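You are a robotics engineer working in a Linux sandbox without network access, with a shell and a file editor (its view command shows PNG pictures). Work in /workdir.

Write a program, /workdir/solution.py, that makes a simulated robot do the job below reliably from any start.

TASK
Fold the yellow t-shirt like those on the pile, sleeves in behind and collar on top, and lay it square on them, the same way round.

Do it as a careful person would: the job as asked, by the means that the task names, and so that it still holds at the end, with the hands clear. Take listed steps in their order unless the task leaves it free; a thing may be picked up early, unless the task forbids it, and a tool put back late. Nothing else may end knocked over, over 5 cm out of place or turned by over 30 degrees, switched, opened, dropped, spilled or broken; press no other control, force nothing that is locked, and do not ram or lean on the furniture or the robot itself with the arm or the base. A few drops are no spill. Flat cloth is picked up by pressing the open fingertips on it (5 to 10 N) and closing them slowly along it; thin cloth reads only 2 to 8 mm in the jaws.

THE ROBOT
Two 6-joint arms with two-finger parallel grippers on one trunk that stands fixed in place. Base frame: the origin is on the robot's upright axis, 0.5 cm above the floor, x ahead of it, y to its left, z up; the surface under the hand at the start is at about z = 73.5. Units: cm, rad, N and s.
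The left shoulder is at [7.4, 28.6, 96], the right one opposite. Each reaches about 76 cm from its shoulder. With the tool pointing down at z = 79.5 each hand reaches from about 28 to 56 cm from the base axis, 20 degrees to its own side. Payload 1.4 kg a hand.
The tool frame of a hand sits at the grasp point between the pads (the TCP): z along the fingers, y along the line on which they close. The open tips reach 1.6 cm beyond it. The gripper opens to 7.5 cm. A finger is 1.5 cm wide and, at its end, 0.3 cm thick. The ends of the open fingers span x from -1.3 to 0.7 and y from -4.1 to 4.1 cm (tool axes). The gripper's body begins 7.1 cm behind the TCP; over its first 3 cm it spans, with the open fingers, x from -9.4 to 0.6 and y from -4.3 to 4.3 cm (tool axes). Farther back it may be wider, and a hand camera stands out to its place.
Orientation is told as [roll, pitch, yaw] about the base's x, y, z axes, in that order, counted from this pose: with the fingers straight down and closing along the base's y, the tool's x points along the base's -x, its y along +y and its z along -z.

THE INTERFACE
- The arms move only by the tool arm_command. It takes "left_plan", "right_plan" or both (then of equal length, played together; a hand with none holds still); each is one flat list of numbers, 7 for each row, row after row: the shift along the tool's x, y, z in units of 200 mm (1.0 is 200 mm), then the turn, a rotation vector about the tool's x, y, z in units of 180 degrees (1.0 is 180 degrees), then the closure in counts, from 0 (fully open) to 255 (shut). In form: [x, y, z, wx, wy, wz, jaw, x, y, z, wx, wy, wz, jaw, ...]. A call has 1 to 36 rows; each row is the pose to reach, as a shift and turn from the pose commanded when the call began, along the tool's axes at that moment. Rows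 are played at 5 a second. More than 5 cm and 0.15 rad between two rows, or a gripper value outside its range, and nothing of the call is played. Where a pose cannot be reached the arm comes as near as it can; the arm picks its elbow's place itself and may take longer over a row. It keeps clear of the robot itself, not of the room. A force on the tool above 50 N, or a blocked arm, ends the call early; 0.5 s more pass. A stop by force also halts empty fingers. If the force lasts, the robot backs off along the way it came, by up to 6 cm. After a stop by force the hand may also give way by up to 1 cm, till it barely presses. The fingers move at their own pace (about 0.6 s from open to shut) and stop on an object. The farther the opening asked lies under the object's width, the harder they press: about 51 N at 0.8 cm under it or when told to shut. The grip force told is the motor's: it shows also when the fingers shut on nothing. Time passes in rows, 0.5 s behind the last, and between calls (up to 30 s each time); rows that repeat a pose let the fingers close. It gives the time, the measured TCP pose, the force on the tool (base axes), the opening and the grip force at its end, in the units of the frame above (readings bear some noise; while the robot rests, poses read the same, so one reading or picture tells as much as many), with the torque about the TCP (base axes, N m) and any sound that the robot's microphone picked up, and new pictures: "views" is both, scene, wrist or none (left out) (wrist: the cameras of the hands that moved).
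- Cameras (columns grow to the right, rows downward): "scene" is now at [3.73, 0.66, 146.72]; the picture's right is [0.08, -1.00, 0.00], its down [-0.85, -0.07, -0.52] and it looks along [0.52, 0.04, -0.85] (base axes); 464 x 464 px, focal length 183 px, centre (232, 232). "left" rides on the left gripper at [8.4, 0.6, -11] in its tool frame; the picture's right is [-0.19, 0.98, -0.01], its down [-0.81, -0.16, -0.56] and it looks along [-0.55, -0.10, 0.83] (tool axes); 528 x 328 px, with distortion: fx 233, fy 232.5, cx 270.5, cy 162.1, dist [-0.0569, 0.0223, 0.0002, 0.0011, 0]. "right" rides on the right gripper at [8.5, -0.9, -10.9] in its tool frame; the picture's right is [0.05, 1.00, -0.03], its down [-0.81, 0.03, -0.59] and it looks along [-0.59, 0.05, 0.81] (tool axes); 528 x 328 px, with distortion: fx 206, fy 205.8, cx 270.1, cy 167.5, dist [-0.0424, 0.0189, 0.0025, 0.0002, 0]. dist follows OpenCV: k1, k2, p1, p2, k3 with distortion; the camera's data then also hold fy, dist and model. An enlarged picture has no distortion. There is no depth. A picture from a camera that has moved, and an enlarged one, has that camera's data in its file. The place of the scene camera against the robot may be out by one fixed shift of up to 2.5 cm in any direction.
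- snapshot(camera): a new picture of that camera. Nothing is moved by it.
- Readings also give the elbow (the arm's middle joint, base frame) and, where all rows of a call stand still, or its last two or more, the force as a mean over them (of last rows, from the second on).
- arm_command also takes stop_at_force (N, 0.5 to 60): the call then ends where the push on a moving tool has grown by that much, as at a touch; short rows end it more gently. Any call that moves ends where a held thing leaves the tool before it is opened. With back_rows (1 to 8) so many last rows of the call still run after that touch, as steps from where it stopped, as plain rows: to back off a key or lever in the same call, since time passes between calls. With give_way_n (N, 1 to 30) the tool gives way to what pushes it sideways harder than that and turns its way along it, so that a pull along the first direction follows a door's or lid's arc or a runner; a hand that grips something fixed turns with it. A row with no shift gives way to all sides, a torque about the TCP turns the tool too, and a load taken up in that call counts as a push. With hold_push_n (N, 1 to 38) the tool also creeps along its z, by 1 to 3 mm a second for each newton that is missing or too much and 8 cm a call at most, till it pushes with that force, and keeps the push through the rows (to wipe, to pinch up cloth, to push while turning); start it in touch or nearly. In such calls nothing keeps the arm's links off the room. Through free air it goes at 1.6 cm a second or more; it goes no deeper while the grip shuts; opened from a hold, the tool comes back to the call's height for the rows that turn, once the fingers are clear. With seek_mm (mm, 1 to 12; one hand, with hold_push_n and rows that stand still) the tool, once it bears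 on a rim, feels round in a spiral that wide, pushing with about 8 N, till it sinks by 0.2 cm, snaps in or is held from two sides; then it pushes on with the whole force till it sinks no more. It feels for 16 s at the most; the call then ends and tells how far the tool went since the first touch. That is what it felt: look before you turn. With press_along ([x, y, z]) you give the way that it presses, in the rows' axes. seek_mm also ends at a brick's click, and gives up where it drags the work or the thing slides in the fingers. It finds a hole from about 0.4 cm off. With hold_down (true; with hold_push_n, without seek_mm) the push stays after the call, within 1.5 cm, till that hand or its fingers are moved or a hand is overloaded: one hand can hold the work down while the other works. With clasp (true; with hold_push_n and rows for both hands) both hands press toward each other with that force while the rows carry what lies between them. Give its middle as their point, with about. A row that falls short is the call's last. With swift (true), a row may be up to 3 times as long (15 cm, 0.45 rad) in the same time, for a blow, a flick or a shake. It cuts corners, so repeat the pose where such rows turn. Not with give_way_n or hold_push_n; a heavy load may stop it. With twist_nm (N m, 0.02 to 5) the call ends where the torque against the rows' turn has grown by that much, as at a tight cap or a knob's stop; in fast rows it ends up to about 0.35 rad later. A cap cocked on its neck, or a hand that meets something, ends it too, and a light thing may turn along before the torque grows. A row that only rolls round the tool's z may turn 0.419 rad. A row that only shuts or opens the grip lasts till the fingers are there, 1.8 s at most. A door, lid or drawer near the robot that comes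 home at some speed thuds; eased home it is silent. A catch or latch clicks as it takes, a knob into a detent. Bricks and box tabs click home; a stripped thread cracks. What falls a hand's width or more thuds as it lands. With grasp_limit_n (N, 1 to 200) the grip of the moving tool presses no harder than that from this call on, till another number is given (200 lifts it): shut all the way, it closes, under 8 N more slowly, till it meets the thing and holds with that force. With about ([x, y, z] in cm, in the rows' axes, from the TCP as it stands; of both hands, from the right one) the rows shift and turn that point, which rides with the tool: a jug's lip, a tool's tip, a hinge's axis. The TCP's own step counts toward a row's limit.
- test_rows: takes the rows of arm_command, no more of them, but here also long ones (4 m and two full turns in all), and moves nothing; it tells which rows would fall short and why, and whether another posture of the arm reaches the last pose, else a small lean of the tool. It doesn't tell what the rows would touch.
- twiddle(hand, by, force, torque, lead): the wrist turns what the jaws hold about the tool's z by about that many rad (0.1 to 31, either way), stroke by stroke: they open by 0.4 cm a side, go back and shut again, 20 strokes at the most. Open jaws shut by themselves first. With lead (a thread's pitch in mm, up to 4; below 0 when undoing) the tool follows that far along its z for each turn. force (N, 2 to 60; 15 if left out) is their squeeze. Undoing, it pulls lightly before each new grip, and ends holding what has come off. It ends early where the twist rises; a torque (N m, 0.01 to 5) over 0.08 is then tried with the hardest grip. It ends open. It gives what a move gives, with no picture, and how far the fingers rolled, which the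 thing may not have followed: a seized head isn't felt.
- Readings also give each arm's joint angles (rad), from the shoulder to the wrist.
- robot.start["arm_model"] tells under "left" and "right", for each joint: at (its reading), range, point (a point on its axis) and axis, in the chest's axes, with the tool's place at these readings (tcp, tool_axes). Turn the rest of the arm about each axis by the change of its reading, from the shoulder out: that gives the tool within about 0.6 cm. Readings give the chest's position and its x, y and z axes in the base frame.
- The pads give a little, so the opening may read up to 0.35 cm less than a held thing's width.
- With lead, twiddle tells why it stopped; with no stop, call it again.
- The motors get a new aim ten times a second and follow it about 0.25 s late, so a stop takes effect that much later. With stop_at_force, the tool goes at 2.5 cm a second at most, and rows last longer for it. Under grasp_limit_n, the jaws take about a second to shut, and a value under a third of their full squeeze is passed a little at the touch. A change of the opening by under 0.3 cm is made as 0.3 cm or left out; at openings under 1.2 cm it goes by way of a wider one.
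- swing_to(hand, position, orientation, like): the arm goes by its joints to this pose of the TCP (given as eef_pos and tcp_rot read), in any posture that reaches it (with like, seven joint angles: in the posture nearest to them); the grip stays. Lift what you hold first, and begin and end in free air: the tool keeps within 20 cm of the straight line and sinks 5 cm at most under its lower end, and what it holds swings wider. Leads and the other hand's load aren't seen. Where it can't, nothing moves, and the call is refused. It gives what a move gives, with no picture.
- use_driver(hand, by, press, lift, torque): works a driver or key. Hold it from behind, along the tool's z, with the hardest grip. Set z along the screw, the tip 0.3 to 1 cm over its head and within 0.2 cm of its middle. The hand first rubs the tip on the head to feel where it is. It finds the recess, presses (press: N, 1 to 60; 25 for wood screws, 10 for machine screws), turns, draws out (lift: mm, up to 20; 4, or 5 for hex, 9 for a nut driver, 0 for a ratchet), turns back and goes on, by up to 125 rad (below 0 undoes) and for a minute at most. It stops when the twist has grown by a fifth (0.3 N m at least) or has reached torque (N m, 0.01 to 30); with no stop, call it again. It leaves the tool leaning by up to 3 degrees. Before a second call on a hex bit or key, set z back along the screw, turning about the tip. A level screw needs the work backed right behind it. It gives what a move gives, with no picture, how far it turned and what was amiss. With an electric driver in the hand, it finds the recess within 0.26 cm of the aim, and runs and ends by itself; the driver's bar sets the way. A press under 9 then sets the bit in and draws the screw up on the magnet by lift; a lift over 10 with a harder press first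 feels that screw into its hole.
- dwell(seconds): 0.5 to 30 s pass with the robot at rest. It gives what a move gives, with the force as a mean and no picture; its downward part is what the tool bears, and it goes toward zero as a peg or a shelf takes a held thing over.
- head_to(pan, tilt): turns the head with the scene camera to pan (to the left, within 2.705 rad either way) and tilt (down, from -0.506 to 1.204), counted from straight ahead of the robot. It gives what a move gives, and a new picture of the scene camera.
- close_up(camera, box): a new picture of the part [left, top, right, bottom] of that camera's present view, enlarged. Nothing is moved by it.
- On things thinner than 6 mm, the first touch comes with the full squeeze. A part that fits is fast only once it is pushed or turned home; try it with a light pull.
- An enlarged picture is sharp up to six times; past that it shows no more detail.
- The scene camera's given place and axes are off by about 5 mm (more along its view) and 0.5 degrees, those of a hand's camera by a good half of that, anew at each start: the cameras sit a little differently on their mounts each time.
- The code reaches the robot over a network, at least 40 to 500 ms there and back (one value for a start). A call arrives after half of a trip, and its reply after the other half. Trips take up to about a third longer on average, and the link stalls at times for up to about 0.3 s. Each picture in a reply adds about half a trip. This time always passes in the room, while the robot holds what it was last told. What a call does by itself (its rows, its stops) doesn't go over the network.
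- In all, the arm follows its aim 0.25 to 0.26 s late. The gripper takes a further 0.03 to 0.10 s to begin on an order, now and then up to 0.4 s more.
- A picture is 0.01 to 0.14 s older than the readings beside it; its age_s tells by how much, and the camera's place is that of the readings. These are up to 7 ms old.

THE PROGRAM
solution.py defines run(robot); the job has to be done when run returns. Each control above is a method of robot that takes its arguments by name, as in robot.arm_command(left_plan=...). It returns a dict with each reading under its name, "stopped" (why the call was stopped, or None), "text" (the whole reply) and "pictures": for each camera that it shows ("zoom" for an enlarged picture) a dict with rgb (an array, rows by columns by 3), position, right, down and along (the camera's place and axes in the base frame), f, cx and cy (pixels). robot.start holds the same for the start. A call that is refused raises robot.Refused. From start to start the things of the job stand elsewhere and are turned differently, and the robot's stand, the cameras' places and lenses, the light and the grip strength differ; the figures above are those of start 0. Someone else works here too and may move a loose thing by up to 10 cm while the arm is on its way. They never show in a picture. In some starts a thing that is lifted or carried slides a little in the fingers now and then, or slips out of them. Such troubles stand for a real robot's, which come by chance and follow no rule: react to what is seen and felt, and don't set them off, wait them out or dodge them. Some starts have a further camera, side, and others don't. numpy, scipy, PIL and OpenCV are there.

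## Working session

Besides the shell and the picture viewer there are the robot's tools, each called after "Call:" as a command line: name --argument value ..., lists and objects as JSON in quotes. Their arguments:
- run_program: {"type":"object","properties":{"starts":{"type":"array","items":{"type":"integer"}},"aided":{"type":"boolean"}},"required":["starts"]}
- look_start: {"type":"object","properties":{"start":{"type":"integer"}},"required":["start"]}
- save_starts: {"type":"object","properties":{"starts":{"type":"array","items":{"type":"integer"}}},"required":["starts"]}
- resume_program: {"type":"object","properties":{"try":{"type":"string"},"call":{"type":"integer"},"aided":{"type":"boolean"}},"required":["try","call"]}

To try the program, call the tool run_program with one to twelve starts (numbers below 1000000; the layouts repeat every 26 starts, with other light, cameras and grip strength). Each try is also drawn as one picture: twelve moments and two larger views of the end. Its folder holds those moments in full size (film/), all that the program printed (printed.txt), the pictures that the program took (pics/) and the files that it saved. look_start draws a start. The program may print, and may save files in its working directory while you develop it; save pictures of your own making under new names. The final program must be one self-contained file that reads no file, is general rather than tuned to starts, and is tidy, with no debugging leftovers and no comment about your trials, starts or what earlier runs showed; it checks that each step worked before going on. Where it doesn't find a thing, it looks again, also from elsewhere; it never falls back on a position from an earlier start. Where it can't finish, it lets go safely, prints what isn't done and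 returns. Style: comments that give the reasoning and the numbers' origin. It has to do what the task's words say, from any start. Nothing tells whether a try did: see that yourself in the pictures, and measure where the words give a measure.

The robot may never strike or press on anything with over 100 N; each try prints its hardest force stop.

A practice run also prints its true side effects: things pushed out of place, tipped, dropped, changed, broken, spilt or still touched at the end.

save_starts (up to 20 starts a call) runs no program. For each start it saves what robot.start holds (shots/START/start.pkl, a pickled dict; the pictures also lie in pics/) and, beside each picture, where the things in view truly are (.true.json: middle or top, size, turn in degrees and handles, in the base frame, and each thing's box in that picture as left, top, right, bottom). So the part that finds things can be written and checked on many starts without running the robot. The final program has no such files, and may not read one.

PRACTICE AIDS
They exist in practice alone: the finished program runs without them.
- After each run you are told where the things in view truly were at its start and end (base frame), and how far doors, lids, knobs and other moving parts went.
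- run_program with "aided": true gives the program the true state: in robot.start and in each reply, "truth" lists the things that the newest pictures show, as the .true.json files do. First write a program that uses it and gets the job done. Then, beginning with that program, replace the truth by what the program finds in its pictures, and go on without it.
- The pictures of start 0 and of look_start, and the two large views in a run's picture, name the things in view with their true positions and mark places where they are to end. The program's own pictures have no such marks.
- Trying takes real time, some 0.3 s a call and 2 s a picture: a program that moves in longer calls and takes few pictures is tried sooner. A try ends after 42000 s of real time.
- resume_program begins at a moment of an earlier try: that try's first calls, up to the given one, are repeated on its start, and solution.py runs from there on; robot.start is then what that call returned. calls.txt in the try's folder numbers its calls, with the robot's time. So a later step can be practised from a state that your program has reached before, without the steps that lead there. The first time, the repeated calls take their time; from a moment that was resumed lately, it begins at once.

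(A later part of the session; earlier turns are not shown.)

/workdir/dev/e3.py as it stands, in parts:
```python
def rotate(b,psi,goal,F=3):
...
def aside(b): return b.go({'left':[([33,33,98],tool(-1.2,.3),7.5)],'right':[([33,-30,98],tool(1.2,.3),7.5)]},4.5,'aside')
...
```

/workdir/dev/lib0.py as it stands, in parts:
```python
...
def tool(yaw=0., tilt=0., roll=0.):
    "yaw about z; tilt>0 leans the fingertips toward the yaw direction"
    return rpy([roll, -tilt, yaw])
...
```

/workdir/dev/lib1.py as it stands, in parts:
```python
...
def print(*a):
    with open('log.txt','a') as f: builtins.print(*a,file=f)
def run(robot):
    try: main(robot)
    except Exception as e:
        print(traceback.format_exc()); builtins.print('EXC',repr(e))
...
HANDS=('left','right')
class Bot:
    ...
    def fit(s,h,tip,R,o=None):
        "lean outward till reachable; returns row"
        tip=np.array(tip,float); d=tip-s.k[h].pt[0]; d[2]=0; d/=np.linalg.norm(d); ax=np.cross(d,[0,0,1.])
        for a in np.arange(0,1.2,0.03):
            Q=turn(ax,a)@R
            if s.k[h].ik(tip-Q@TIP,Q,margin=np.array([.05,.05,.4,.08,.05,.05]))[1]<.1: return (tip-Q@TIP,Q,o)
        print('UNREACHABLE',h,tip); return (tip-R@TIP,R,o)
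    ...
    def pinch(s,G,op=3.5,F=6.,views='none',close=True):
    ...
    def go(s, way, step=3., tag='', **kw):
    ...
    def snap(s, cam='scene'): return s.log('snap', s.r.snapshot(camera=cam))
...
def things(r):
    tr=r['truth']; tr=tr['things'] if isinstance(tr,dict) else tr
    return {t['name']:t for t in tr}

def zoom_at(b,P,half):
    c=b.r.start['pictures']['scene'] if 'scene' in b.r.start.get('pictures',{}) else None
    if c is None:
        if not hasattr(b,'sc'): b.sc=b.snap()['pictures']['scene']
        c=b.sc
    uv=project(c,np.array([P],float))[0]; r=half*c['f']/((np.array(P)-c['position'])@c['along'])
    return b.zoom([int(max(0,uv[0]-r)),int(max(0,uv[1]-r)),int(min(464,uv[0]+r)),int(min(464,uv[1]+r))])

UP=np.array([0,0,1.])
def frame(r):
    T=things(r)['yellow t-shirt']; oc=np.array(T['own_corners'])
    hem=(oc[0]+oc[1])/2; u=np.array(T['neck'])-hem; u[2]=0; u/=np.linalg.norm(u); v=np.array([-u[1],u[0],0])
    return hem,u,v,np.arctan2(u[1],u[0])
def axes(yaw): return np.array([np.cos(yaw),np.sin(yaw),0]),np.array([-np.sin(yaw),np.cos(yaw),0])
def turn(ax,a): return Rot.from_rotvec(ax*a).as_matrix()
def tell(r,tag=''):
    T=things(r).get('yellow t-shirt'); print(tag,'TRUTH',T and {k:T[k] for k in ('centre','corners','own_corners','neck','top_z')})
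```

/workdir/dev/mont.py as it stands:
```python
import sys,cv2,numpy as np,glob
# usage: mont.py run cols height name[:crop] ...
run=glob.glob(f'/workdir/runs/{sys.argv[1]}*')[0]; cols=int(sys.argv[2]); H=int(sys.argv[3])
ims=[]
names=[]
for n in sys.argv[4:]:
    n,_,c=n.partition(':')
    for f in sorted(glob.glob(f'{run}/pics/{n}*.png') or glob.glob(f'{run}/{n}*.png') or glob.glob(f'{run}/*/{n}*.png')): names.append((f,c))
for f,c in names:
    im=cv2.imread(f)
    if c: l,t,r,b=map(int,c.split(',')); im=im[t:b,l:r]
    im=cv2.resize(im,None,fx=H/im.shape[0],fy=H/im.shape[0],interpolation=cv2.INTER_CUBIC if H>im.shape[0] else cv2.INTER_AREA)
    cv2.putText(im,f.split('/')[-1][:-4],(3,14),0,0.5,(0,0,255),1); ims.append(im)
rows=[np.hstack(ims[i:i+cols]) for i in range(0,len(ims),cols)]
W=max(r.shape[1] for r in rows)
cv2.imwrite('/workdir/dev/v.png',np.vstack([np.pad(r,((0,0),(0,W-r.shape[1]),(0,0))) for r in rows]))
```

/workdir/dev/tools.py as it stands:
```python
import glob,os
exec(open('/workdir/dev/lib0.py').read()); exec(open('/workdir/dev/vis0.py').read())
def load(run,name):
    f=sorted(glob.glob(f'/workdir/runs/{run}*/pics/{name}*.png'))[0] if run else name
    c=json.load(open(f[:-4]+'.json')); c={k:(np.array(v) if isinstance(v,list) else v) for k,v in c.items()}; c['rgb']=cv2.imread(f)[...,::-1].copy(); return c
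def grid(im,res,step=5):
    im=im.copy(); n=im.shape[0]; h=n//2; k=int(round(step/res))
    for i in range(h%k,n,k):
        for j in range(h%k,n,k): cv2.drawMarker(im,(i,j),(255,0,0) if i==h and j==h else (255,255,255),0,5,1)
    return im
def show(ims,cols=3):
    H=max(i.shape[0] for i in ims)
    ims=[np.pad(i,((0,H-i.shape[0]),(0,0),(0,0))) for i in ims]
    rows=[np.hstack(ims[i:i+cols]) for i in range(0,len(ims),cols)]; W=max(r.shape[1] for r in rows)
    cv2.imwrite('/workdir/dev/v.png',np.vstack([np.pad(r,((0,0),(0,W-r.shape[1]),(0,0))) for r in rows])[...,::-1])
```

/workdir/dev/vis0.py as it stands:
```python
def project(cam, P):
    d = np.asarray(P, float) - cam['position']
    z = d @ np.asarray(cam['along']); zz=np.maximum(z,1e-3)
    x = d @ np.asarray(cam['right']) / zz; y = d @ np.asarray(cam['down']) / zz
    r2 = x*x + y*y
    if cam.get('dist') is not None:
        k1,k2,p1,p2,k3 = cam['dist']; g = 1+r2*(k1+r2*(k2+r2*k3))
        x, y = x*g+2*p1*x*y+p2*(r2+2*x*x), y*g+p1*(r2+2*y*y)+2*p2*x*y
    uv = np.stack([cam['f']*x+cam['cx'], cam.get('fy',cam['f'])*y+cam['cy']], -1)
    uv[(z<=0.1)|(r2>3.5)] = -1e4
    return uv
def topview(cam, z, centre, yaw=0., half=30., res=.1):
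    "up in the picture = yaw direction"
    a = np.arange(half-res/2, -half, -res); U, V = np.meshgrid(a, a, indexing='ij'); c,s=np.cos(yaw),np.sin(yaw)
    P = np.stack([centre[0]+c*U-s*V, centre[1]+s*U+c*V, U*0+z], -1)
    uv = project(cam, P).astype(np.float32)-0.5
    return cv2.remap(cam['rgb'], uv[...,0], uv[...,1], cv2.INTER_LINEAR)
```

```bash
cd /workdir; R=$(ls -d runs/*start21 | tail -1); echo $R; cat $R/log.txt | cut -c1-330; ls $R/pics/*.png | xargs -n1 basename | tr '\n' ' '
```

```text
runs/007_start21
1 over [1s t=2.8]  | L (49.8 12.2 86.3) e(-0.5 0.1 0.3) F(-2.7 1.3 -0.2) o7.5 | R (33.6 -10.3 86.3) e(0.1 0.1 0.5) F(0.1 -0.8 0.8) o7.5 
2 touch [7s t=5.2]  | L (49.7 12.8 75.0) e(0.3 -0.2 0.9) F(-0.7 -0.2 3.3) o7.5 | R (33.0 -10.3 75.0) e(0.2 0.3 0.7) F(-0.3 -0.2 4.7) o7.5 
3 press [15s t=6.0]  | L (49.0 13.0 74.9) e(0.7 -0.4 1.0) F(-2.3 -0.1 2.0) o7.5 | R (32.6 -10.6 75.2) e(0.6 0.6 0.5) F(0.5 0.7 4.8) o7.49 
4 turn [49s t=9.9]  | L (31.7 11.3 75.4) e(1.1 -0.3 0.4) F(1.3 1.8 4.4) o7.49 | R (51.4 -9.7 74.5) e(-0.4 0.1 1.3) F(-4.6 -1.6 2.8) o7.5 
5 up [57s t=11.3]  | L (32.1 10.9 85.9) e(-0.2 0.1 -0.7) F(0.5 0.6 -1.0) o7.5 | R (52.0 -9.4 85.9) e(-0.4 0.1 -1.1) F(-3.0 -0.6 -0.6) o7.5 
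6 aside [59s t=14.0]  | L (33.0 33.0 98.0) e(-0.0 -0.1 -0.1) F(-1.4 0.1 -1.1) o7.5 | R (33.0 -30.0 98.0) e(0.4 0.0 0.1) F(0.7 -0.4 0.2) o7.5 
 TRUTH {'centre': [43.6, 2.2, 74.1], 'corners': [[56.2, -19.3, 74.1], [67.5, 9.0, 74.1], [21.9, 15.0, 74.2], [26.8, -16.4, 74.0]], 'own_corners': [[26.8, -16.4, 74.0], [56.2, -19.3, 74.1], [67.5, 9.0, 74.1], [21.9, 15.0, 74.2]], 'neck': [45.7, 19.8, 74.0], 'top_z': 74.8}
8 over [60s t=16.0]  | L (36.6 16.7 85.5) e(-0.5 0.4 0.3) F(-3.0 0.9 0.4) o3.5 | R (33.2 -13.7 85.5) e(-0.1 0.2 0.5) F(-0.5 0.3 0.8) o3.54 
9 touch [67s t=18.4]  | L (36.6 16.7 74.9) e(0.4 -0.1 0.9) F(-1.0 0.3 4.4) o3.5 | R (33.2 -13.7 74.9) e(0.1 0.3 0.6) F(-1.4 -0.1 3.3) o3.54 
10 press [76s t=19.4]  | L (35.6 17.2 74.8) e(1.3 -0.6 1.0) F(1.3 -0.6 5.4) o3.5 | R (32.2 -14.3 74.6) e(1.1 0.9 0.9) F(-1.2 0.8 6.8) o3.54 
11 close [156s t=27.6]  | L (35.6 17.2 74.8) e(1.2 -0.6 0.9) F(0.6 -0.4 7.9) o0.43 | R (32.2 -14.3 74.6) e(0.9 0.8 0.8) F(0.4 -0.8 4.7) o0.4 
12 hang [195s t=32.3]  | L (34.4 16.9 110.2) e(0.3 -0.2 -0.7) F(0.3 0.3 0.0) o0.38 | R (31.0 -13.4 110.2) e(0.0 0.1 -0.7) F(0.6 -0.7 -2.5) o0.38 
14 down [221s t=36.3]  | L (54.8 14.6 86.4) e(-0.1 -0.4 0.4) F(-2.8 0.1 -1.0) o0.38 | R (51.4 -15.7 86.4) e(-0.4 -0.1 0.2) F(-2.2 0.0 -0.3) o0.38 
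16 arc [239s t=39.1]  | L (39.9 16.3 90.4) e(0.2 -0.1 -0.1) F(2.3 -0.7 0.2) o0.38 | R (36.5 -14.0 90.4) e(-0.0 0.1 0.1) F(2.5 0.4 -1.4) o0.38 
UNREACHABLE left [33.23 16.28 80.05]
UNREACHABLE left [30.25 16.61 76.05]
UNREACHABLE right [ 30.02 -12.54  80.05]
UNREACHABLE right [ 27.04 -12.21  76.05]
17 lay [263s t=42.9]  | L (29.5 17.5 77.2) e(0.3 -0.1 0.3) F(1.2 -0.2 1.6) o0.38 | R (26.1 -12.9 77.2) e(-0.1 0.1 0.2) F(0.0 0.0 1.5) o0.38 
UNREACHABLE left [30.25 16.61 76.05]
UNREACHABLE left [30.25 16.61 76.05]
UNREACHABLE left [29.26 16.72 78.05]
UNREACHABLE left [27.27 16.94 84.05]
UNREACHABLE right [ 27.04 -12.21  76.05]
UNREACHABLE right [ 27.04 -12.21  76.05]
UNREACHABLE right [ 26.04 -12.1   78.05]
UNREACHABLE right [ 24.05 -11.88  84.05]
18 release [291s t=47.3]  | L (26.5 17.8 85.2) e(2.3 -0.4 -6.0) F(1.5 -0.1 -1.4) o2.99 | R (23.2 -12.5 85.2) e(2.7 -0.9 -6.6) F(4.8 0.1 -4.6) o2.98 ["right hand out of reach, approached as far as the arm can: row 4 (row 4: the arm would meet the robot's body; short by 0.7 cm and 0.0 rad)"]
Traceback (most recent call last):
  File "solution.py", line 64, in run
    try: main(robot)
         ~~~~^^^^^^^
  File "solution.py", line 206, in main
    sides(b,r,Z,op,roll)
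    ~~~~~^^^^^^^^^^^^^^^
  File "solution.py", line 198, in sides
    path([(15,2,roll,2),(15,2,roll,3),(16,4,roll,3),(18,10,roll,3)],'release')
    ~~~~^^^^^^^^^^^^^^^^^^^^^^^^^^^^^^^^^^^^^^^^^^^^^^^^^^^^^^^^^^^^^^^^^^^^^^
  File "solution.py", line 193, in path
    def path(pts,tag,**kw): b.go({h:[pose(h,*q) for q in pts] for h in HANDS},2.2,tag,**kw)
                            ~~~~^^^^^^^^^^^^^^^^^^^^^^^^^^^^^^^^^^^^^^^^^^^^^^^^^^^^^^^^^^^
  File "solution.py", line 147, in go
    return s.play(rows, tag, **kw)
           ~~~~~~^^^^^^^^^^^^^^^^^
  File "solution.py", line 128, in play
    if 'out of reach' in r['text']: raise RuntimeError('short')
                                    ^^^^^^^^^^^^^^^^^^^^^^^^^^^
RuntimeError: short

000_left.png 000_right.png 000_scene.png 009_zoom.png 014_left.png 014_right.png 014_scene.png 015_left.png 015_right.png 015_scene.png 016_zoom.png 017_left.png 017_right.png 017_scene.png 018_zoom.png 019_left.png 019_right.png 019_scene.png 020_left.png 020_right.png 020_scene.png 
```

```bash
cd /workdir; ls runs/007_start5/pics/*.png | xargs -n1 basename | tr '\n' ' '; python3 dev/mont.py 007_start5 4 330 '*zoom' '01[4-9]_right' '02*_right' '02*_left' film/11:150,150,330,330
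```

```text
000_left.png 000_right.png 000_scene.png 009_zoom.png 014_left.png 014_right.png 014_scene.png 015_left.png 015_right.png 015_scene.png 016_zoom.png 017_left.png 017_right.png 017_scene.png 018_zoom.png 019_left.png 019_right.png 019_scene.png 020_left.png 020_right.png 020_scene.png 024_zoom.png 
```

View /workdir/dev/v.png

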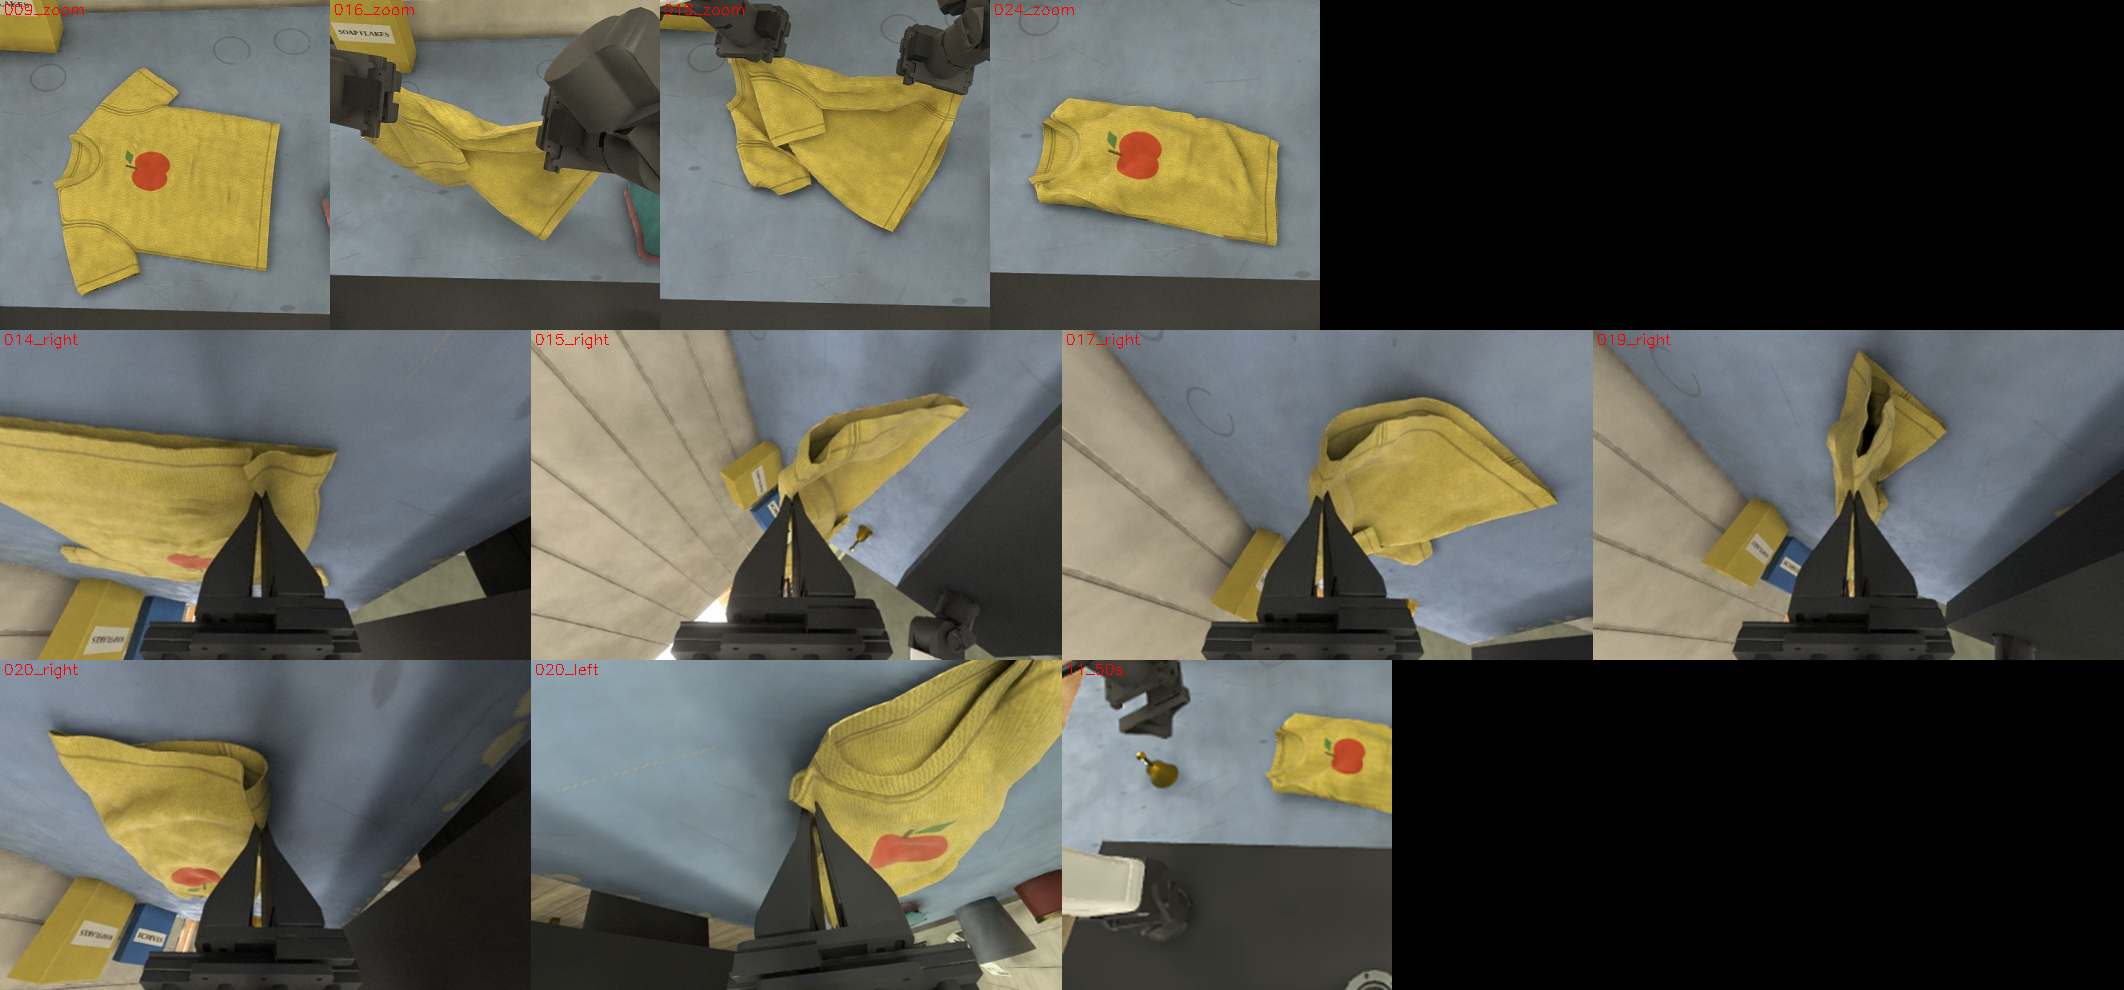

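```bash
cd /workdir/dev; grep -h -E "^(10|11|12) " ../runs/007_start{5,21,6}/log.txt; python3 - <<'E'
from tools import *
ims=[]
for s in (5,21,6):
    r=f'007_start{s}'
    for n in ('014_left','014_right'):
        ims.append(cv2.resize(load(r,n)['rgb'][50:220,170:380],None,fx=2,fy=2,interpolation=cv2.INTER_CUBIC))
    ims.append(cv2.resize(load(r,'018_zoom')['rgb'],(340,340),interpolation=cv2.INTER_AREA))
    ims.append(cv2.resize(cv2.imread(glob.glob(f'../runs/{r}/film/11*')[0])[...,::-1][180:340,240:400],(340,340),interpolation=cv2.INTER_CUBIC))
show(ims,4)
E
```

```text
10 press [89s t=22.6]  | L (35.6 18.2 74.7) e(1.3 -0.4 0.9) F(0.8 -0.3 5.4) o3.49 | R (31.1 -13.1 74.4) e(1.1 0.8 0.8) F(0.9 0.7 7.0) o3.5 
11 close [127s t=26.6]  | L (35.6 18.2 74.7) e(1.2 -0.4 0.9) F(0.5 0.3 6.0) o0.32 | R (31.1 -13.1 74.4) e(1.0 0.8 0.8) F(0.6 0.3 3.9) o0.2 
12 hang [170s t=31.9]  | L (34.4 18.1 110.1) e(-0.0 0.0 -0.7) F(1.3 -0.2 -0.4) o0.29 | R (29.8 -12.1 110.1) e(0.0 0.2 -0.7) F(0.2 -1.9 -1.6) o0.18 
10 press [76s t=19.4]  | L (35.6 17.2 74.8) e(1.3 -0.6 1.0) F(1.3 -0.6 5.4) o3.5 | R (32.2 -14.3 74.6) e(1.1 0.9 0.9) F(-1.2 0.8 6.8) o3.54 
11 close [156s t=27.6]  | L (35.6 17.2 74.8) e(1.2 -0.6 0.9) F(0.6 -0.4 7.9) o0.43 | R (32.2 -14.3 74.6) e(0.9 0.8 0.8) F(0.4 -0.8 4.7) o0.4 
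12 hang [195s t=32.3]  | L (34.4 16.9 110.2) e(0.3 -0.2 -0.7) F(0.3 0.3 0.0) o0.38 | R (31.0 -13.4 110.2) e(0.0 0.1 -0.7) F(0.6 -0.7 -2.5) o0.38 
10 press [82s t=18.8]  | L (36.0 17.8 75.8) e(1.2 -0.3 1.0) F(-0.2 0.0 4.9) o2.49 | R (29.3 -13.1 75.9) e(1.1 0.9 0.9) F(-0.4 0.4 7.2) o2.49 
11 close [136s t=26.3]  | L (36.0 17.8 75.8) e(1.1 -0.3 1.0) F(0.1 -0.1 4.1) o0.22 | R (29.3 -13.1 75.9) e(1.2 0.9 0.9) F(-0.2 0.0 6.1) o0.25 
12 hang [172s t=30.8]  | L (34.8 17.8 111.1) e(0.1 -0.0 -0.8) F(-0.2 0.1 -1.3) o0.22 | R (28.1 -11.9 111.1) e(0.0 0.1 -0.8) F(1.0 0.2 -1.0) o0.22 
```

View /workdir/dev/v.png

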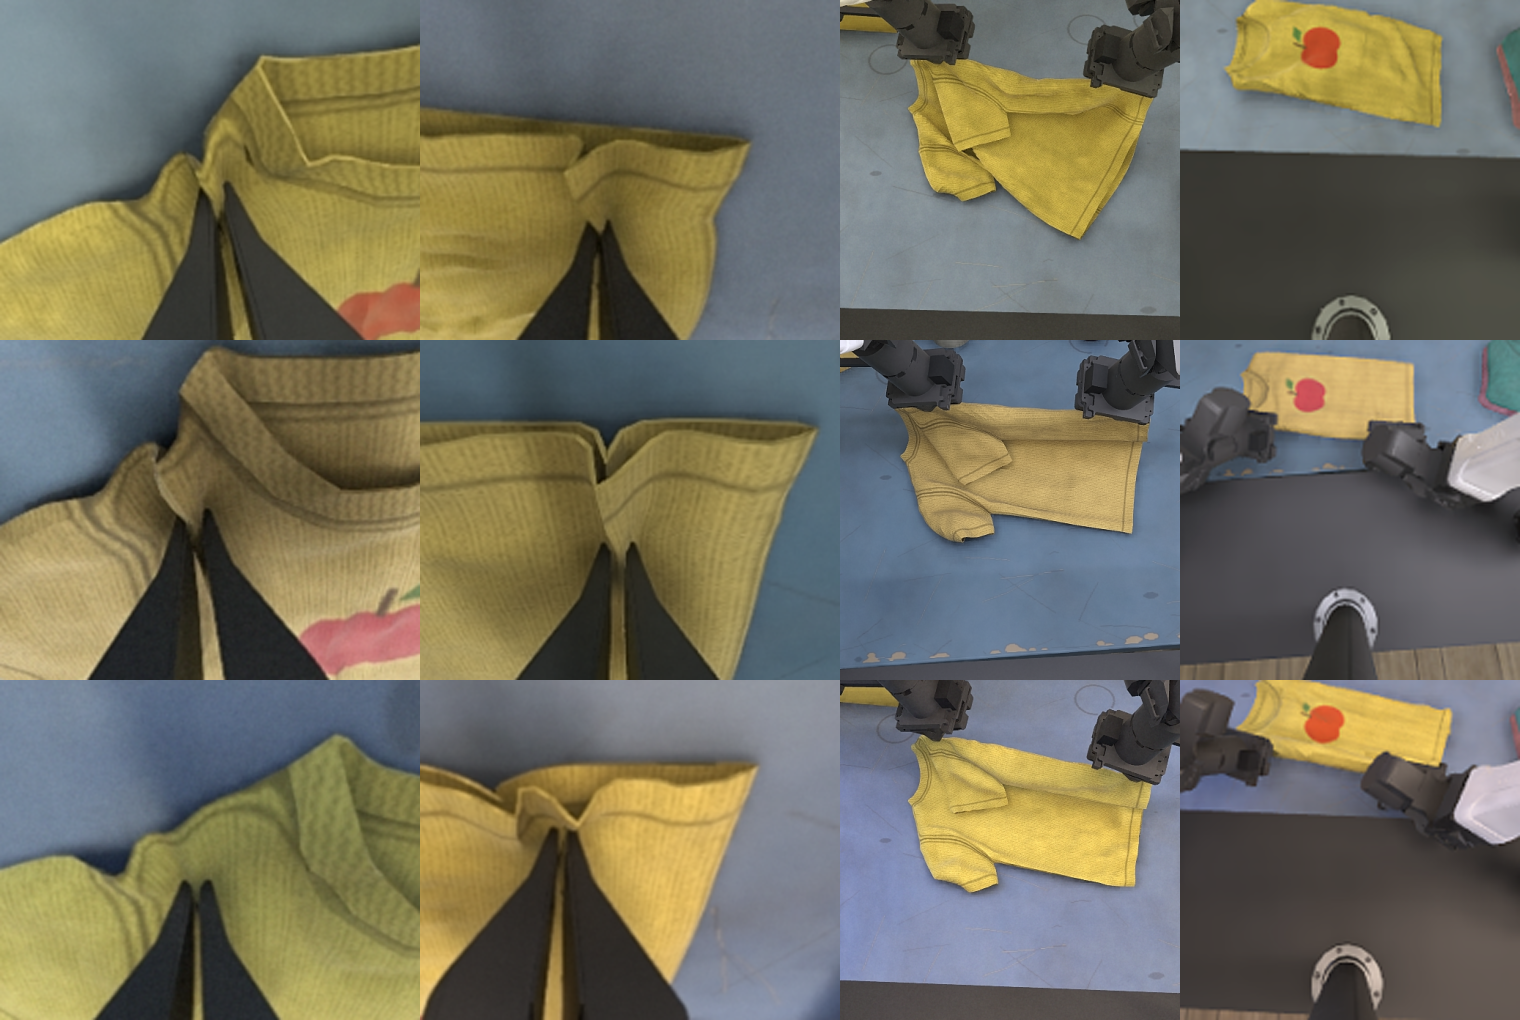

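```bash
cd /workdir; cat >> dev/lib1.py <<'E'
def pile_truth(r):
    th=things(r); T=th['folded teal t-shirt']; c=np.array(T['centre']); C=np.array(T['corners'])-c
    M=np.array([[-9.4,-7.1,-.3],[8.1,-8.2,.6],[7,8.5,.6],[-10.3,5.8,0],[9.5,6.2,.6]])
    A=np.radians(np.arange(-180,180,.5)); e=[np.linalg.norm((M@turn(UP,a).T)[None]-C[:,None],axis=2).min(1).sum() for a in A]
    c[2]=T['top_z']-.3
    return c,A[np.argmin(e)]+np.radians(4)
LAYOUT={(494,-41):0,(456,-35):1,(470,-28):2,(469,1):3,(484,122):4,(432,26):5,(400,27):6,(449,22):7,(424,-103):8,(452,11):9,(492,34):10,(443,51):11,(441,-63):12,(415,-6):13,(430,-76):14,(487,-46):15,(420,-53):16,(457,-37):17,(383,-14):18,(404,31):19,(494,7):20,(432,5):21,(469,19):22,(415,16):23,(467,92):24,(436,-30):25}
def layout(r):
    c=np.array(things(r)['yellow t-shirt']['centre'][:2])*10
    return LAYOUT[min(LAYOUT,key=lambda k:np.abs(c-k).sum())]
E
cat > dev/e4.py <<'E'
def sides(b,r,Z,op=4.5,F=9,roll=.45,U={'left':33,'right':3.5}):
    hem,u,v,yaw=frame(r); hem[2]=Z
    R0={'left':tool(yaw-np.pi,.3),'right':tool(yaw,.3)}
    def pose(h,t,z,a=0,o=0):
        p=hem+u*U[h]+v*t+UP*z; R=turn(u,-a)@R0[h]; return b.fit(h,p,R,o)
    b.go({h:[pose(h,8.7,10,o=op)] for h in HANDS},4,'over')
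    b.pinch({h:(hem+u*U[h]+v*8.7+UP*.3,R0[h]) for h in HANDS},op,F,views='wrist')
    def path(pts,tag,**kw): b.go({h:[pose(h,*q) for q in pts] for h in HANDS},2.2,tag,**kw)
    path([(8.7,3),(3,15,.2),(3,26,.5),(5,35,.7)],'hang')
    path([(4,31,.7),(-4,21,.4),(-15,11,.3)],'down'); zoom_at(b,hem+u*20,28)
    path([(-11,14,.3),(-5,16,.3),(0,15,.3),(4,11,.3),(7,6,roll),(10,2,roll)],'lay')
    path([(10.2,2,roll,2),(10.4,2.1,roll,3),(11,4,roll,3),(12,10,roll,3)],'release')
    aside(b)
    r=zoom_at(b,hem+u*20+v*2,26); tell(r,'STRIP'); return r
def carry(b,P,yaw,pile,op,F=9,a0=0.,aend=.8,over=1.):
    h='right'; u,v=axes(yaw); c,py=pile; pu,pv=axes(py)
    R0=turn(v,-a0)@tool(yaw-np.pi/2,.3); R1=tool(py-np.pi/2,.3)
    b.go({h:[b.fit(h,P+UP*10,R0,op)]},4,'over')
    b.pinch({h:(P,R0)},op,F,views='wrist')
    b.go({h:[b.fit(h,P+UP*z,R0,0) for z in (4,10)]},1.5,'lift',views='wrist'); zoom_at(b,P+UP*5,24); b.snap('left')
    b.go({h:[b.fit(h,P+UP*z,tool(yaw-np.pi/2,.3),0) for z in (18,26)]},1.5,'lift',views='wrist'); b.snap('left')
    def pose(a,z,ang,o=0): return b.fit(h,c+pu*a+UP*z,turn(pv,-ang)@R1,o)
    b.go({h:[pose(6+over,22,.2)]},2.2,'carry',views='wrist')
    b.go({h:[pose(5+over,18,.3),pose(0+over,14,.5),pose(-4+over,9,aend*.9),pose(-7,4,aend),pose(-8.3,1.8,aend)]},1.5,'lay',views='wrist')
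    b.go({h:[pose(-8.4,2.3,aend,2),pose(-8.6,2.7,aend,3),pose(-9.5,3.5,aend,3.5),pose(-12,7,aend*.9,3.5),pose(-10,16,.3,7.5)]},2,'release')
    b.go({h:[([35,0,98],tool(0,.3),7.5)]},4.5,'aside')
    r=zoom_at(b,c,17); tell(r,'END'); print('PILE',c,py)
def main(robot):
    b=Bot(robot); L=layout(robot.start); Z=frame(robot.start)[0][2]; pile=pile_truth(robot.start)
    rotate(b,np.radians(85),[45,2]); aside(b)
    r=zoom_at(b,[45,2,Z],30); tell(r)
    r=sides(b,r,Z,op=4.5 if L%2 else 5.5)
    T=things(r)['yellow t-shirt']; n=np.array(T['neck']); c=np.array(T['centre']); C=np.array(T['corners']); hm=C[np.argsort(C[:,1])[:2]].mean(0)
    yaw=np.arctan2(*(n-hm)[1::-1]); P=hm+axes(yaw)[0]*19.8; P[2]=Z+.6
    carry(b,P,yaw,pile,op={0:4,2:5.5,3:7.5,5:4,7:5.5,9:7.5,12:5.5,21:7.5}[L])
E
sed -i '/^def sides/,$d' dev/e3.py
cat dev/lib0.py dev/vis0.py dev/lib1.py dev/e3.py dev/e4.py > solution.py; cd dev; python3 - <<'E'
exec(open('../solution.py').read()); del print
o=[]
for s in range(26):
    th={}
    for c in ['scene','left','right']:
        for t in json.load(open(f'../shots/{s}/pics/000_{c}.true.json'))['things']: th[t['name']]=t
    r={'truth':list(th.values())}; c,y=pile_truth(r); o.append((s,int(np.degrees(frame(r)[3])),int(np.degrees(y))))
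print(o)
E
```

```text
[(0, -1, 4), (1, -6, -26), (2, -9, -28), (3, 3, 79), (4, 2, 47), (5, -6, 4), (6, 6, 0), (7, 22, 75), (8, 2, -41), (9, -19, 9), (10, -8, -3), (11, 11, -23), (12, -8, 66), (13, 7, 16), (14, -4, 25), (15, 11, -4), (16, 21, -2), (17, 9, -55), (18, 3, 89), (19, 5, 38), (20, 21, -56), (21, 4, -17), (22, 1, 46), (23, -10, 31), (24, 6, 84), (25, 6, -2)]
```

Call:
run_program --starts '[0,2,3,5,7,9,12,21]' --aided true

```text
start 0: the program ran to its end; ended at 3 s after 1 calls; force stops 0; side effects: none; picture: runs/008_start0/film.png
truly, at the start (base frame, cm): yellow t-shirt middle [49.4, -4.1, 73.7], its own corners (two of the hem, then the upper outer ends) [[29.2, 11.4, 73.6], [28.6, -18.7, 73.7], [59.1, -27.3, 73.8], [60.0, 18.7, 73.8]], the middle of its top edge [67.4, -4.4, 73.6], 100% lying open; folded teal t-shirt middle [29.6, -41.2, 76.4]; folded pink t-shirt middle [29.0, -40.7, 74.4]
truly, at the end (base frame, cm): yellow t-shirt middle [49.4, -4.1, 73.7], its own corners (two of the hem, then the upper outer ends) [[29.2, 11.4, 73.6], [28.6, -18.7, 73.7], [59.1, -27.3, 73.8], [60.0, 18.7, 73.8]], the middle of its top edge [67.4, -4.4, 73.6], 100% lying open; folded teal t-shirt middle [29.6, -41.2, 76.4]; folded pink t-shirt middle [29.0, -40.7, 74.4]; soap flakes packet middle [83.7, 17.7, 84.5], turned -134.0 degrees
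EXC RuntimeError('short')

start 2: the program ran to its end; ended at 3 s after 1 calls; force stops 0; side effects: none; picture: runs/008_start2/film.png
truly, at the start (base frame, cm): yellow t-shirt middle [47.0, -2.8, 74.0], its own corners (two of the hem, then the upper outer ends) [[29.4, 15.5, 73.9], [24.3, -14.2, 74.0], [53.1, -27.2, 74.0], [60.8, 18.2, 74.0]], the middle of its top edge [64.8, -5.8, 73.9], 100% lying open; folded teal t-shirt middle [36.2, -37.6, 76.7]; folded pink t-shirt middle [36.0, -36.8, 74.7]
truly, at the end (base frame, cm): yellow t-shirt middle [47.0, -2.8, 74.0], its own corners (two of the hem, then the upper outer ends) [[29.4, 15.5, 73.9], [24.3, -14.2, 74.0], [53.1, -27.2, 74.0], [60.8, 18.2, 74.0]], the middle of its top edge [64.8, -5.8, 73.9], 100% lying open; folded teal t-shirt middle [36.2, -37.6, 76.7]; folded pink t-shirt middle [36.0, -36.8, 74.7]; soap flakes packet middle [84.1, 23.2, 84.7], turned -89.0 degrees
EXC RuntimeError('short')

start 3: the program ran to its end; ended at 80 s after 32 calls; force stops 0; side effects: none; picture: runs/008_start3/film.png
truly, at the start (base frame, cm): yellow t-shirt middle [46.9, 0.1, 74.3], its own corners (two of the hem, then the upper outer ends) [[25.7, 14.1, 74.2], [27.3, -16.0, 74.3], [58.2, -22.3, 74.4], [55.8, 23.6, 74.4]], the middle of its top edge [64.9, 1.1, 74.2], 100% lying open; table bell middle [30.4, 43.4, 79.0], turned 31.0 degrees; folded teal t-shirt middle [33.7, -35.5, 77.0]; folded pink t-shirt middle [33.0, -36.0, 75.0]
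truly, at the end (base frame, cm): yellow t-shirt middle [32.6, -37.4, 79.8], its own corners (two of the hem, then the upper outer ends) [[31.4, -26.8, 78.1], [40.3, -29.2, 78.9], [31.0, -37.8, 79.9], [37.8, -39.3, 80.5]], the middle of its top edge [35.7, -31.4, 80.3], 22% lying open; table bell middle [30.4, 43.4, 79.0], turned 31.0 degrees; folded teal t-shirt middle [33.7, -35.5, 76.9]; folded pink t-shirt middle [33.0, -36.0, 75.0]

start 5: the program ran to its end; ended at 85 s after 29 calls; force stops 0; side effects: apple tee is still touched; picture: runs/008_start5/film.png
truly, at the start (base frame, cm): yellow t-shirt middle [43.2, 2.6, 74.0], its own corners (two of the hem, then the upper outer ends) [[24.4, 19.8, 74.0], [21.2, -10.1, 74.0], [50.7, -21.4, 74.1], [55.7, 24.4, 74.1]], the middle of its top edge [61.1, 0.6, 74.0], 100% lying open; folded teal t-shirt middle [33.1, -34.7, 76.7]; folded pink t-shirt middle [32.5, -34.2, 74.7]; table bell middle [32.7, 43.9, 78.7], turned -160.0 degrees
truly, at the end (base frame, cm): yellow t-shirt middle [35.3, -34.6, 81.1], its own corners (two of the hem, then the upper outer ends) [[41.8, -29.9, 77.8], [34.1, -33.6, 77.7], [40.5, -40.8, 77.7], [35.3, -38.6, 82.5]], the middle of its top edge [41.1, -36.3, 79.2], 20% lying open; folded teal t-shirt middle [33.1, -34.7, 76.7]; folded pink t-shirt middle [32.5, -34.2, 74.7]; table bell middle [32.7, 43.9, 78.7], turned -160.0 degrees; tin pail middle [60.4, -60.2, 81.3], turned -78.0 degrees
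EXC RuntimeError('short')

start 7: the program ran to its end; ended at 85 s after 32 calls; force stops 0; side effects: none; picture: runs/008_start7/film.png
truly, at the start (base frame, cm): yellow t-shirt middle [44.9, 2.2, 74.8], its own corners (two of the hem, then the upper outer ends) [[20.3, 8.4, 74.8], [31.6, -19.5, 74.8], [63.0, -15.4, 74.9], [45.7, 27.3, 74.9]], the middle of its top edge [61.7, 8.9, 74.7], 100% lying open; folded teal t-shirt middle [44.0, -40.1, 77.5]; folded pink t-shirt middle [43.3, -40.6, 75.5]
truly, at the end (base frame, cm): yellow t-shirt middle [43.9, -40.8, 80.8], its own corners (two of the hem, then the upper outer ends) [[38.8, -37.0, 78.5], [43.5, -38.8, 78.6], [54.3, -34.7, 78.1], [47.6, -43.6, 80.2]], the middle of its top edge [47.8, -36.1, 78.6], 24% lying open; tin pail middle [39.1, 51.4, 82.1], turned -142.0 degrees

start 9: the program ran to its end; ended at 3 s after 1 calls; force stops 0; side effects: none; picture: runs/008_start9/film.png
truly, at the start (base frame, cm): yellow t-shirt middle [45.2, 1.1, 73.8], its own corners (two of the hem, then the upper outer ends) [[31.0, 22.2, 73.8], [20.8, -6.1, 73.8], [46.9, -24.0, 73.9], [62.5, 19.3, 73.9]], the middle of its top edge [62.2, -5.0, 73.8], 100% lying open; folded teal t-shirt middle [27.6, -31.0, 76.5]; folded pink t-shirt middle [26.9, -30.6, 74.6]
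truly, at the end (base frame, cm): yellow t-shirt middle [45.2, 1.1, 73.8], its own corners (two of the hem, then the upper outer ends) [[31.0, 22.2, 73.8], [20.8, -6.1, 73.8], [46.9, -24.0, 73.9], [62.5, 19.3, 73.9]], the middle of its top edge [62.2, -5.0, 73.8], 100% lying open; folded teal t-shirt middle [27.6, -31.0, 76.5]; folded pink t-shirt middle [26.9, -30.6, 74.6]; soap flakes packet middle [82.2, 25.6, 84.6], turned -104.0 degrees
EXC RuntimeError('short')

start 12: the program ran to its end; ended at 3 s after 1 calls; force stops 0; side effects: none; picture: runs/008_start12/film.png
truly, at the start (base frame, cm): yellow t-shirt middle [44.1, -6.3, 74.3], its own corners (two of the hem, then the upper outer ends) [[26.1, 11.7, 74.2], [21.6, -18.1, 74.3], [50.6, -30.6, 74.3], [57.6, 15.0, 74.3]], the middle of its top edge [61.9, -9.0, 74.2], 100% lying open; folded teal t-shirt middle [33.4, -44.9, 76.9]; folded pink t-shirt middle [32.7, -45.3, 75.0]; descaler canister middle [47.1, 37.6, 80.0], turned 19.0 degrees
truly, at the end (base frame, cm): yellow t-shirt middle [44.1, -6.3, 74.3], its own corners (two of the hem, then the upper outer ends) [[26.1, 11.7, 74.2], [21.6, -18.1, 74.3], [50.6, -30.6, 74.3], [57.6, 15.0, 74.3]], the middle of its top edge [61.9, -9.0, 74.2], 100% lying open; folded teal t-shirt middle [33.4, -44.9, 76.9]; soap flakes packet middle [80.7, 11.3, 85.0], turned -83.0 degrees; folded pink t-shirt middle [32.7, -45.3, 75.0]; descaler canister middle [47.1, 37.6, 80.0], turned 19.0 degrees
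EXC RuntimeError('short')

start 21: the program ran to its end; ended at 74 s after 29 calls; force stops 0; side effects: apple tee is still touched; picture: runs/008_start21/film.png
truly, at the start (base frame, cm): yellow t-shirt middle [43.2, 0.5, 74.1], its own corners (two of the hem, then the upper outer ends) [[21.5, 13.8, 74.0], [24.1, -16.2, 74.1], [55.3, -21.5, 74.2], [51.3, 24.3, 74.2]], the middle of its top edge [61.2, 2.1, 74.0], 100% lying open; folded teal t-shirt middle [38.0, -41.9, 76.8]; folded pink t-shirt middle [37.6, -41.2, 74.8]
truly, at the end (base frame, cm): yellow t-shirt middle [37.6, -42.1, 81.0], its own corners (two of the hem, then the upper outer ends) [[45.8, -41.7, 78.0], [38.0, -42.0, 78.0], [43.7, -50.9, 77.7], [36.1, -46.6, 80.9]], the middle of its top edge [45.0, -42.9, 81.7], 22% lying open; folded teal t-shirt middle [38.0, -41.9, 76.8]; folded pink t-shirt middle [37.6, -41.2, 74.8]; fabric dye box middle [70.5, -42.7, 78.9], turned -136.0 degrees
EXC RuntimeError('short')
```

```bash
cd /workdir; for R in runs/008*; do echo $R; grep -E " close |reach|UNRE" $R/log.txt | cut -c1-330; done
```

```text
runs/008_start0
1 over [2s t=2.9]  | L (57.1 6.8 86.0) e(-6.1 -0.8 2.5) F(-1.1 0.1 -0.2) o7.5 | R (38.7 -13.8 86.0) e(-1.2 -1.7 1.7) F(0.5 0.7 0.2) o7.5 ['left hand out of reach, approached as far as the arm can: row 10 (row 10: joint 4 at its end (1 is at the shoulder); short by 2.0 cm and 0.087 rad)']
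    if 'out of reach' in r['text']: raise RuntimeError('short')
runs/008_start12
1 over [2s t=2.9]  | L (53.2 3.5 86.5) e(-3.8 0.8 1.9) F(-0.6 0.8 -0.1) o7.49 | R (32.2 -14.6 86.5) e(-0.1 -1.4 2.6) F(0.8 -0.2 1.0) o7.49 ['left hand out of reach, approached as far as the arm can: row 11 (row 11: joint 4 at its end (1 is at the shoulder); short by 0.7 cm and 0.035 rad)']
    if 'out of reach' in r['text']: raise RuntimeError('short')
runs/008_start2
1 over [1s t=2.9]  | L (56.3 6.8 86.2) e(-4.9 2.5 2.1) F(2.4 -1.4 1.0) o7.49 | R (35.0 -10.9 86.2) e(-1.6 0.4 2.8) F(-0.3 0.3 0.4) o7.49 ['left hand out of reach, approached as far as the arm can: row 11 (row 11: joint 4 at its end (1 is at the shoulder); short by 2.0 cm and 0.122 rad)']
    if 'out of reach' in r['text']: raise RuntimeError('short')
runs/008_start21
11 close [120s t=28.3]  | L (36.9 17.3 74.1) e(1.6 -0.8 1.5) F(-0.5 -0.5 8.8) o0.34 | R (34.1 -15.2 74.0) e(1.4 1.0 1.4) F(-0.9 1.0 8.2) o0.22 
22 close [263s t=58.0]  | R (39.5 1.5 73.0) e(1.7 1.7 2.5) F(0.0 0.1 7.1) o0.48 
UNREACHABLE right [ 35.14 -41.    86.5 ]
UNREACHABLE right [ 31.32 -39.8   81.5 ]
UNREACHABLE right [ 30.08 -39.4   79.3 ]
29 lay [426s t=74.2]  | R (29.3 -38.4 80.3) e(1.9 -0.6 2.9) F(0.7 -0.2 1.4) o0.46 ['right hand out of reach, approached as far as the arm can: row 18 (row 18: joint 3 at its end (1 is at the shoulder); short by 0.8 cm and 0.017 rad)']
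    if 'out of reach' in r['text']: raise RuntimeError('short')
runs/008_start3
11 close [127s t=28.5]  | L (40.9 18.1 74.3) e(2.0 -0.6 1.8) F(0.6 -1.3 8.3) o0.38 | R (32.6 -13.4 74.4) e(1.4 1.2 1.4) F(-0.4 0.4 10.7) o0.38 
22 close [327s t=61.0]  | R (42.3 0.7 73.1) e(2.2 2.3 3.0) F(0.7 -0.6 7.3) o0.66 
runs/008_start5
11 close [126s t=32.0]  | L (36.9 17.9 74.0) e(1.5 -0.6 1.5) F(-0.3 0.4 9.9) o0.34 | R (34.0 -14.6 73.8) e(1.2 1.0 1.4) F(-1.0 0.1 8.9) o0.2 
22 close [301s t=66.5]  | R (40.4 2.3 72.7) e(1.8 1.5 2.8) F(-1.0 -1.6 7.3) o0.5 
UNREACHABLE right [ 30.11 -34.91  86.4 ]
UNREACHABLE right [ 26.12 -35.19  81.4 ]
UNREACHABLE right [ 24.82 -35.28  79.2 ]
29 lay [433s t=84.2]  | R (23.7 -34.6 80.2) e(3.9 0.2 5.7) F(0.5 -0.8 0.4) o0.41 ['right hand out of reach, approached as far as the arm can: row 16 (row 16: joint 3 at its end (1 is at the shoulder); short by 1.5 cm and 0.017 rad)']
    if 'out of reach' in r['text']: raise RuntimeError('short')
runs/008_start7
11 close [133s t=29.2]  | L (37.1 17.4 74.9) e(1.8 -0.9 1.6) F(-0.7 0.3 7.5) o0.41 | R (32.4 -14.9 75.1) e(1.9 1.2 1.4) F(-0.6 -0.4 5.9) o0.42 
22 close [295s t=62.9]  | R (39.8 1.2 73.9) e(1.8 1.7 2.9) F(-1.6 -0.7 8.2) o0.62 
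runs/008_start9
1 over [2s t=3.3]  | L (56.0 8.9 86.1) e(-3.5 0.1 2.8) F(0.0 0.5 0.4) o7.5 | R (31.9 -4.7 86.1) e(-0.0 -2.4 1.3) F(0.5 0.2 -0.4) o7.5 ['left hand out of reach, approached as far as the arm can: row 13 (row 13: joint 4 at its end (1 is at the shoulder); short by 0.7 cm and 0.035 rad)']
    if 'out of reach' in r['text']: raise RuntimeError('short')
```

```bash
cd /workdir/dev; ls ../runs/008_start3/pics/*.png | xargs -n1 basename | tr '\n' ' '; cat >> tools.py <<'E'
def pics(run,kind): return [os.path.basename(f)[:-4] for f in sorted(glob.glob(f'/workdir/runs/{run}/pics/*_{kind}.png'))]
def raw(run,name,H=300,crop=None):
    im=cv2.imread(glob.glob(f'/workdir/runs/{run}/{name if "/" in name else "pics/"+name}*.png')[0])[...,::-1]
    if crop: im=im[crop[1]:crop[3],crop[0]:crop[2]]
    im=cv2.resize(im,(int(im.shape[1]*H/im.shape[0]),H),interpolation=cv2.INTER_AREA if H<im.shape[0] else cv2.INTER_CUBIC)
    cv2.putText(im,run.split('start')[-1]+' '+name,(3,12),0,0.4,(255,0,0),1); return im
E
sed -i "s#runs/{run}\*/pics#runs/{run}/pics#" tools.py
python3 - <<'E'
from tools import *
ims=[]
for s in (3,7,21):
    r=f'008_start{s}'; z=pics(r,'zoom'); l=pics(r,'left')
    ims+=[raw(r,z[1]),raw(r,z[2]),raw(r,z[3]),raw(r,l[-1],crop=(100,0,428,328)),raw(r,z[-1])]
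show(ims,5)
E
```

```text
000_left.png 000_right.png 000_scene.png 009_zoom.png 014_left.png 014_right.png 019_zoom.png 024_zoom.png 029_right.png 031_right.png 032_zoom.png 033_left.png 034_right.png 036_left.png 037_right.png 038_right.png 043_zoom.png 
```

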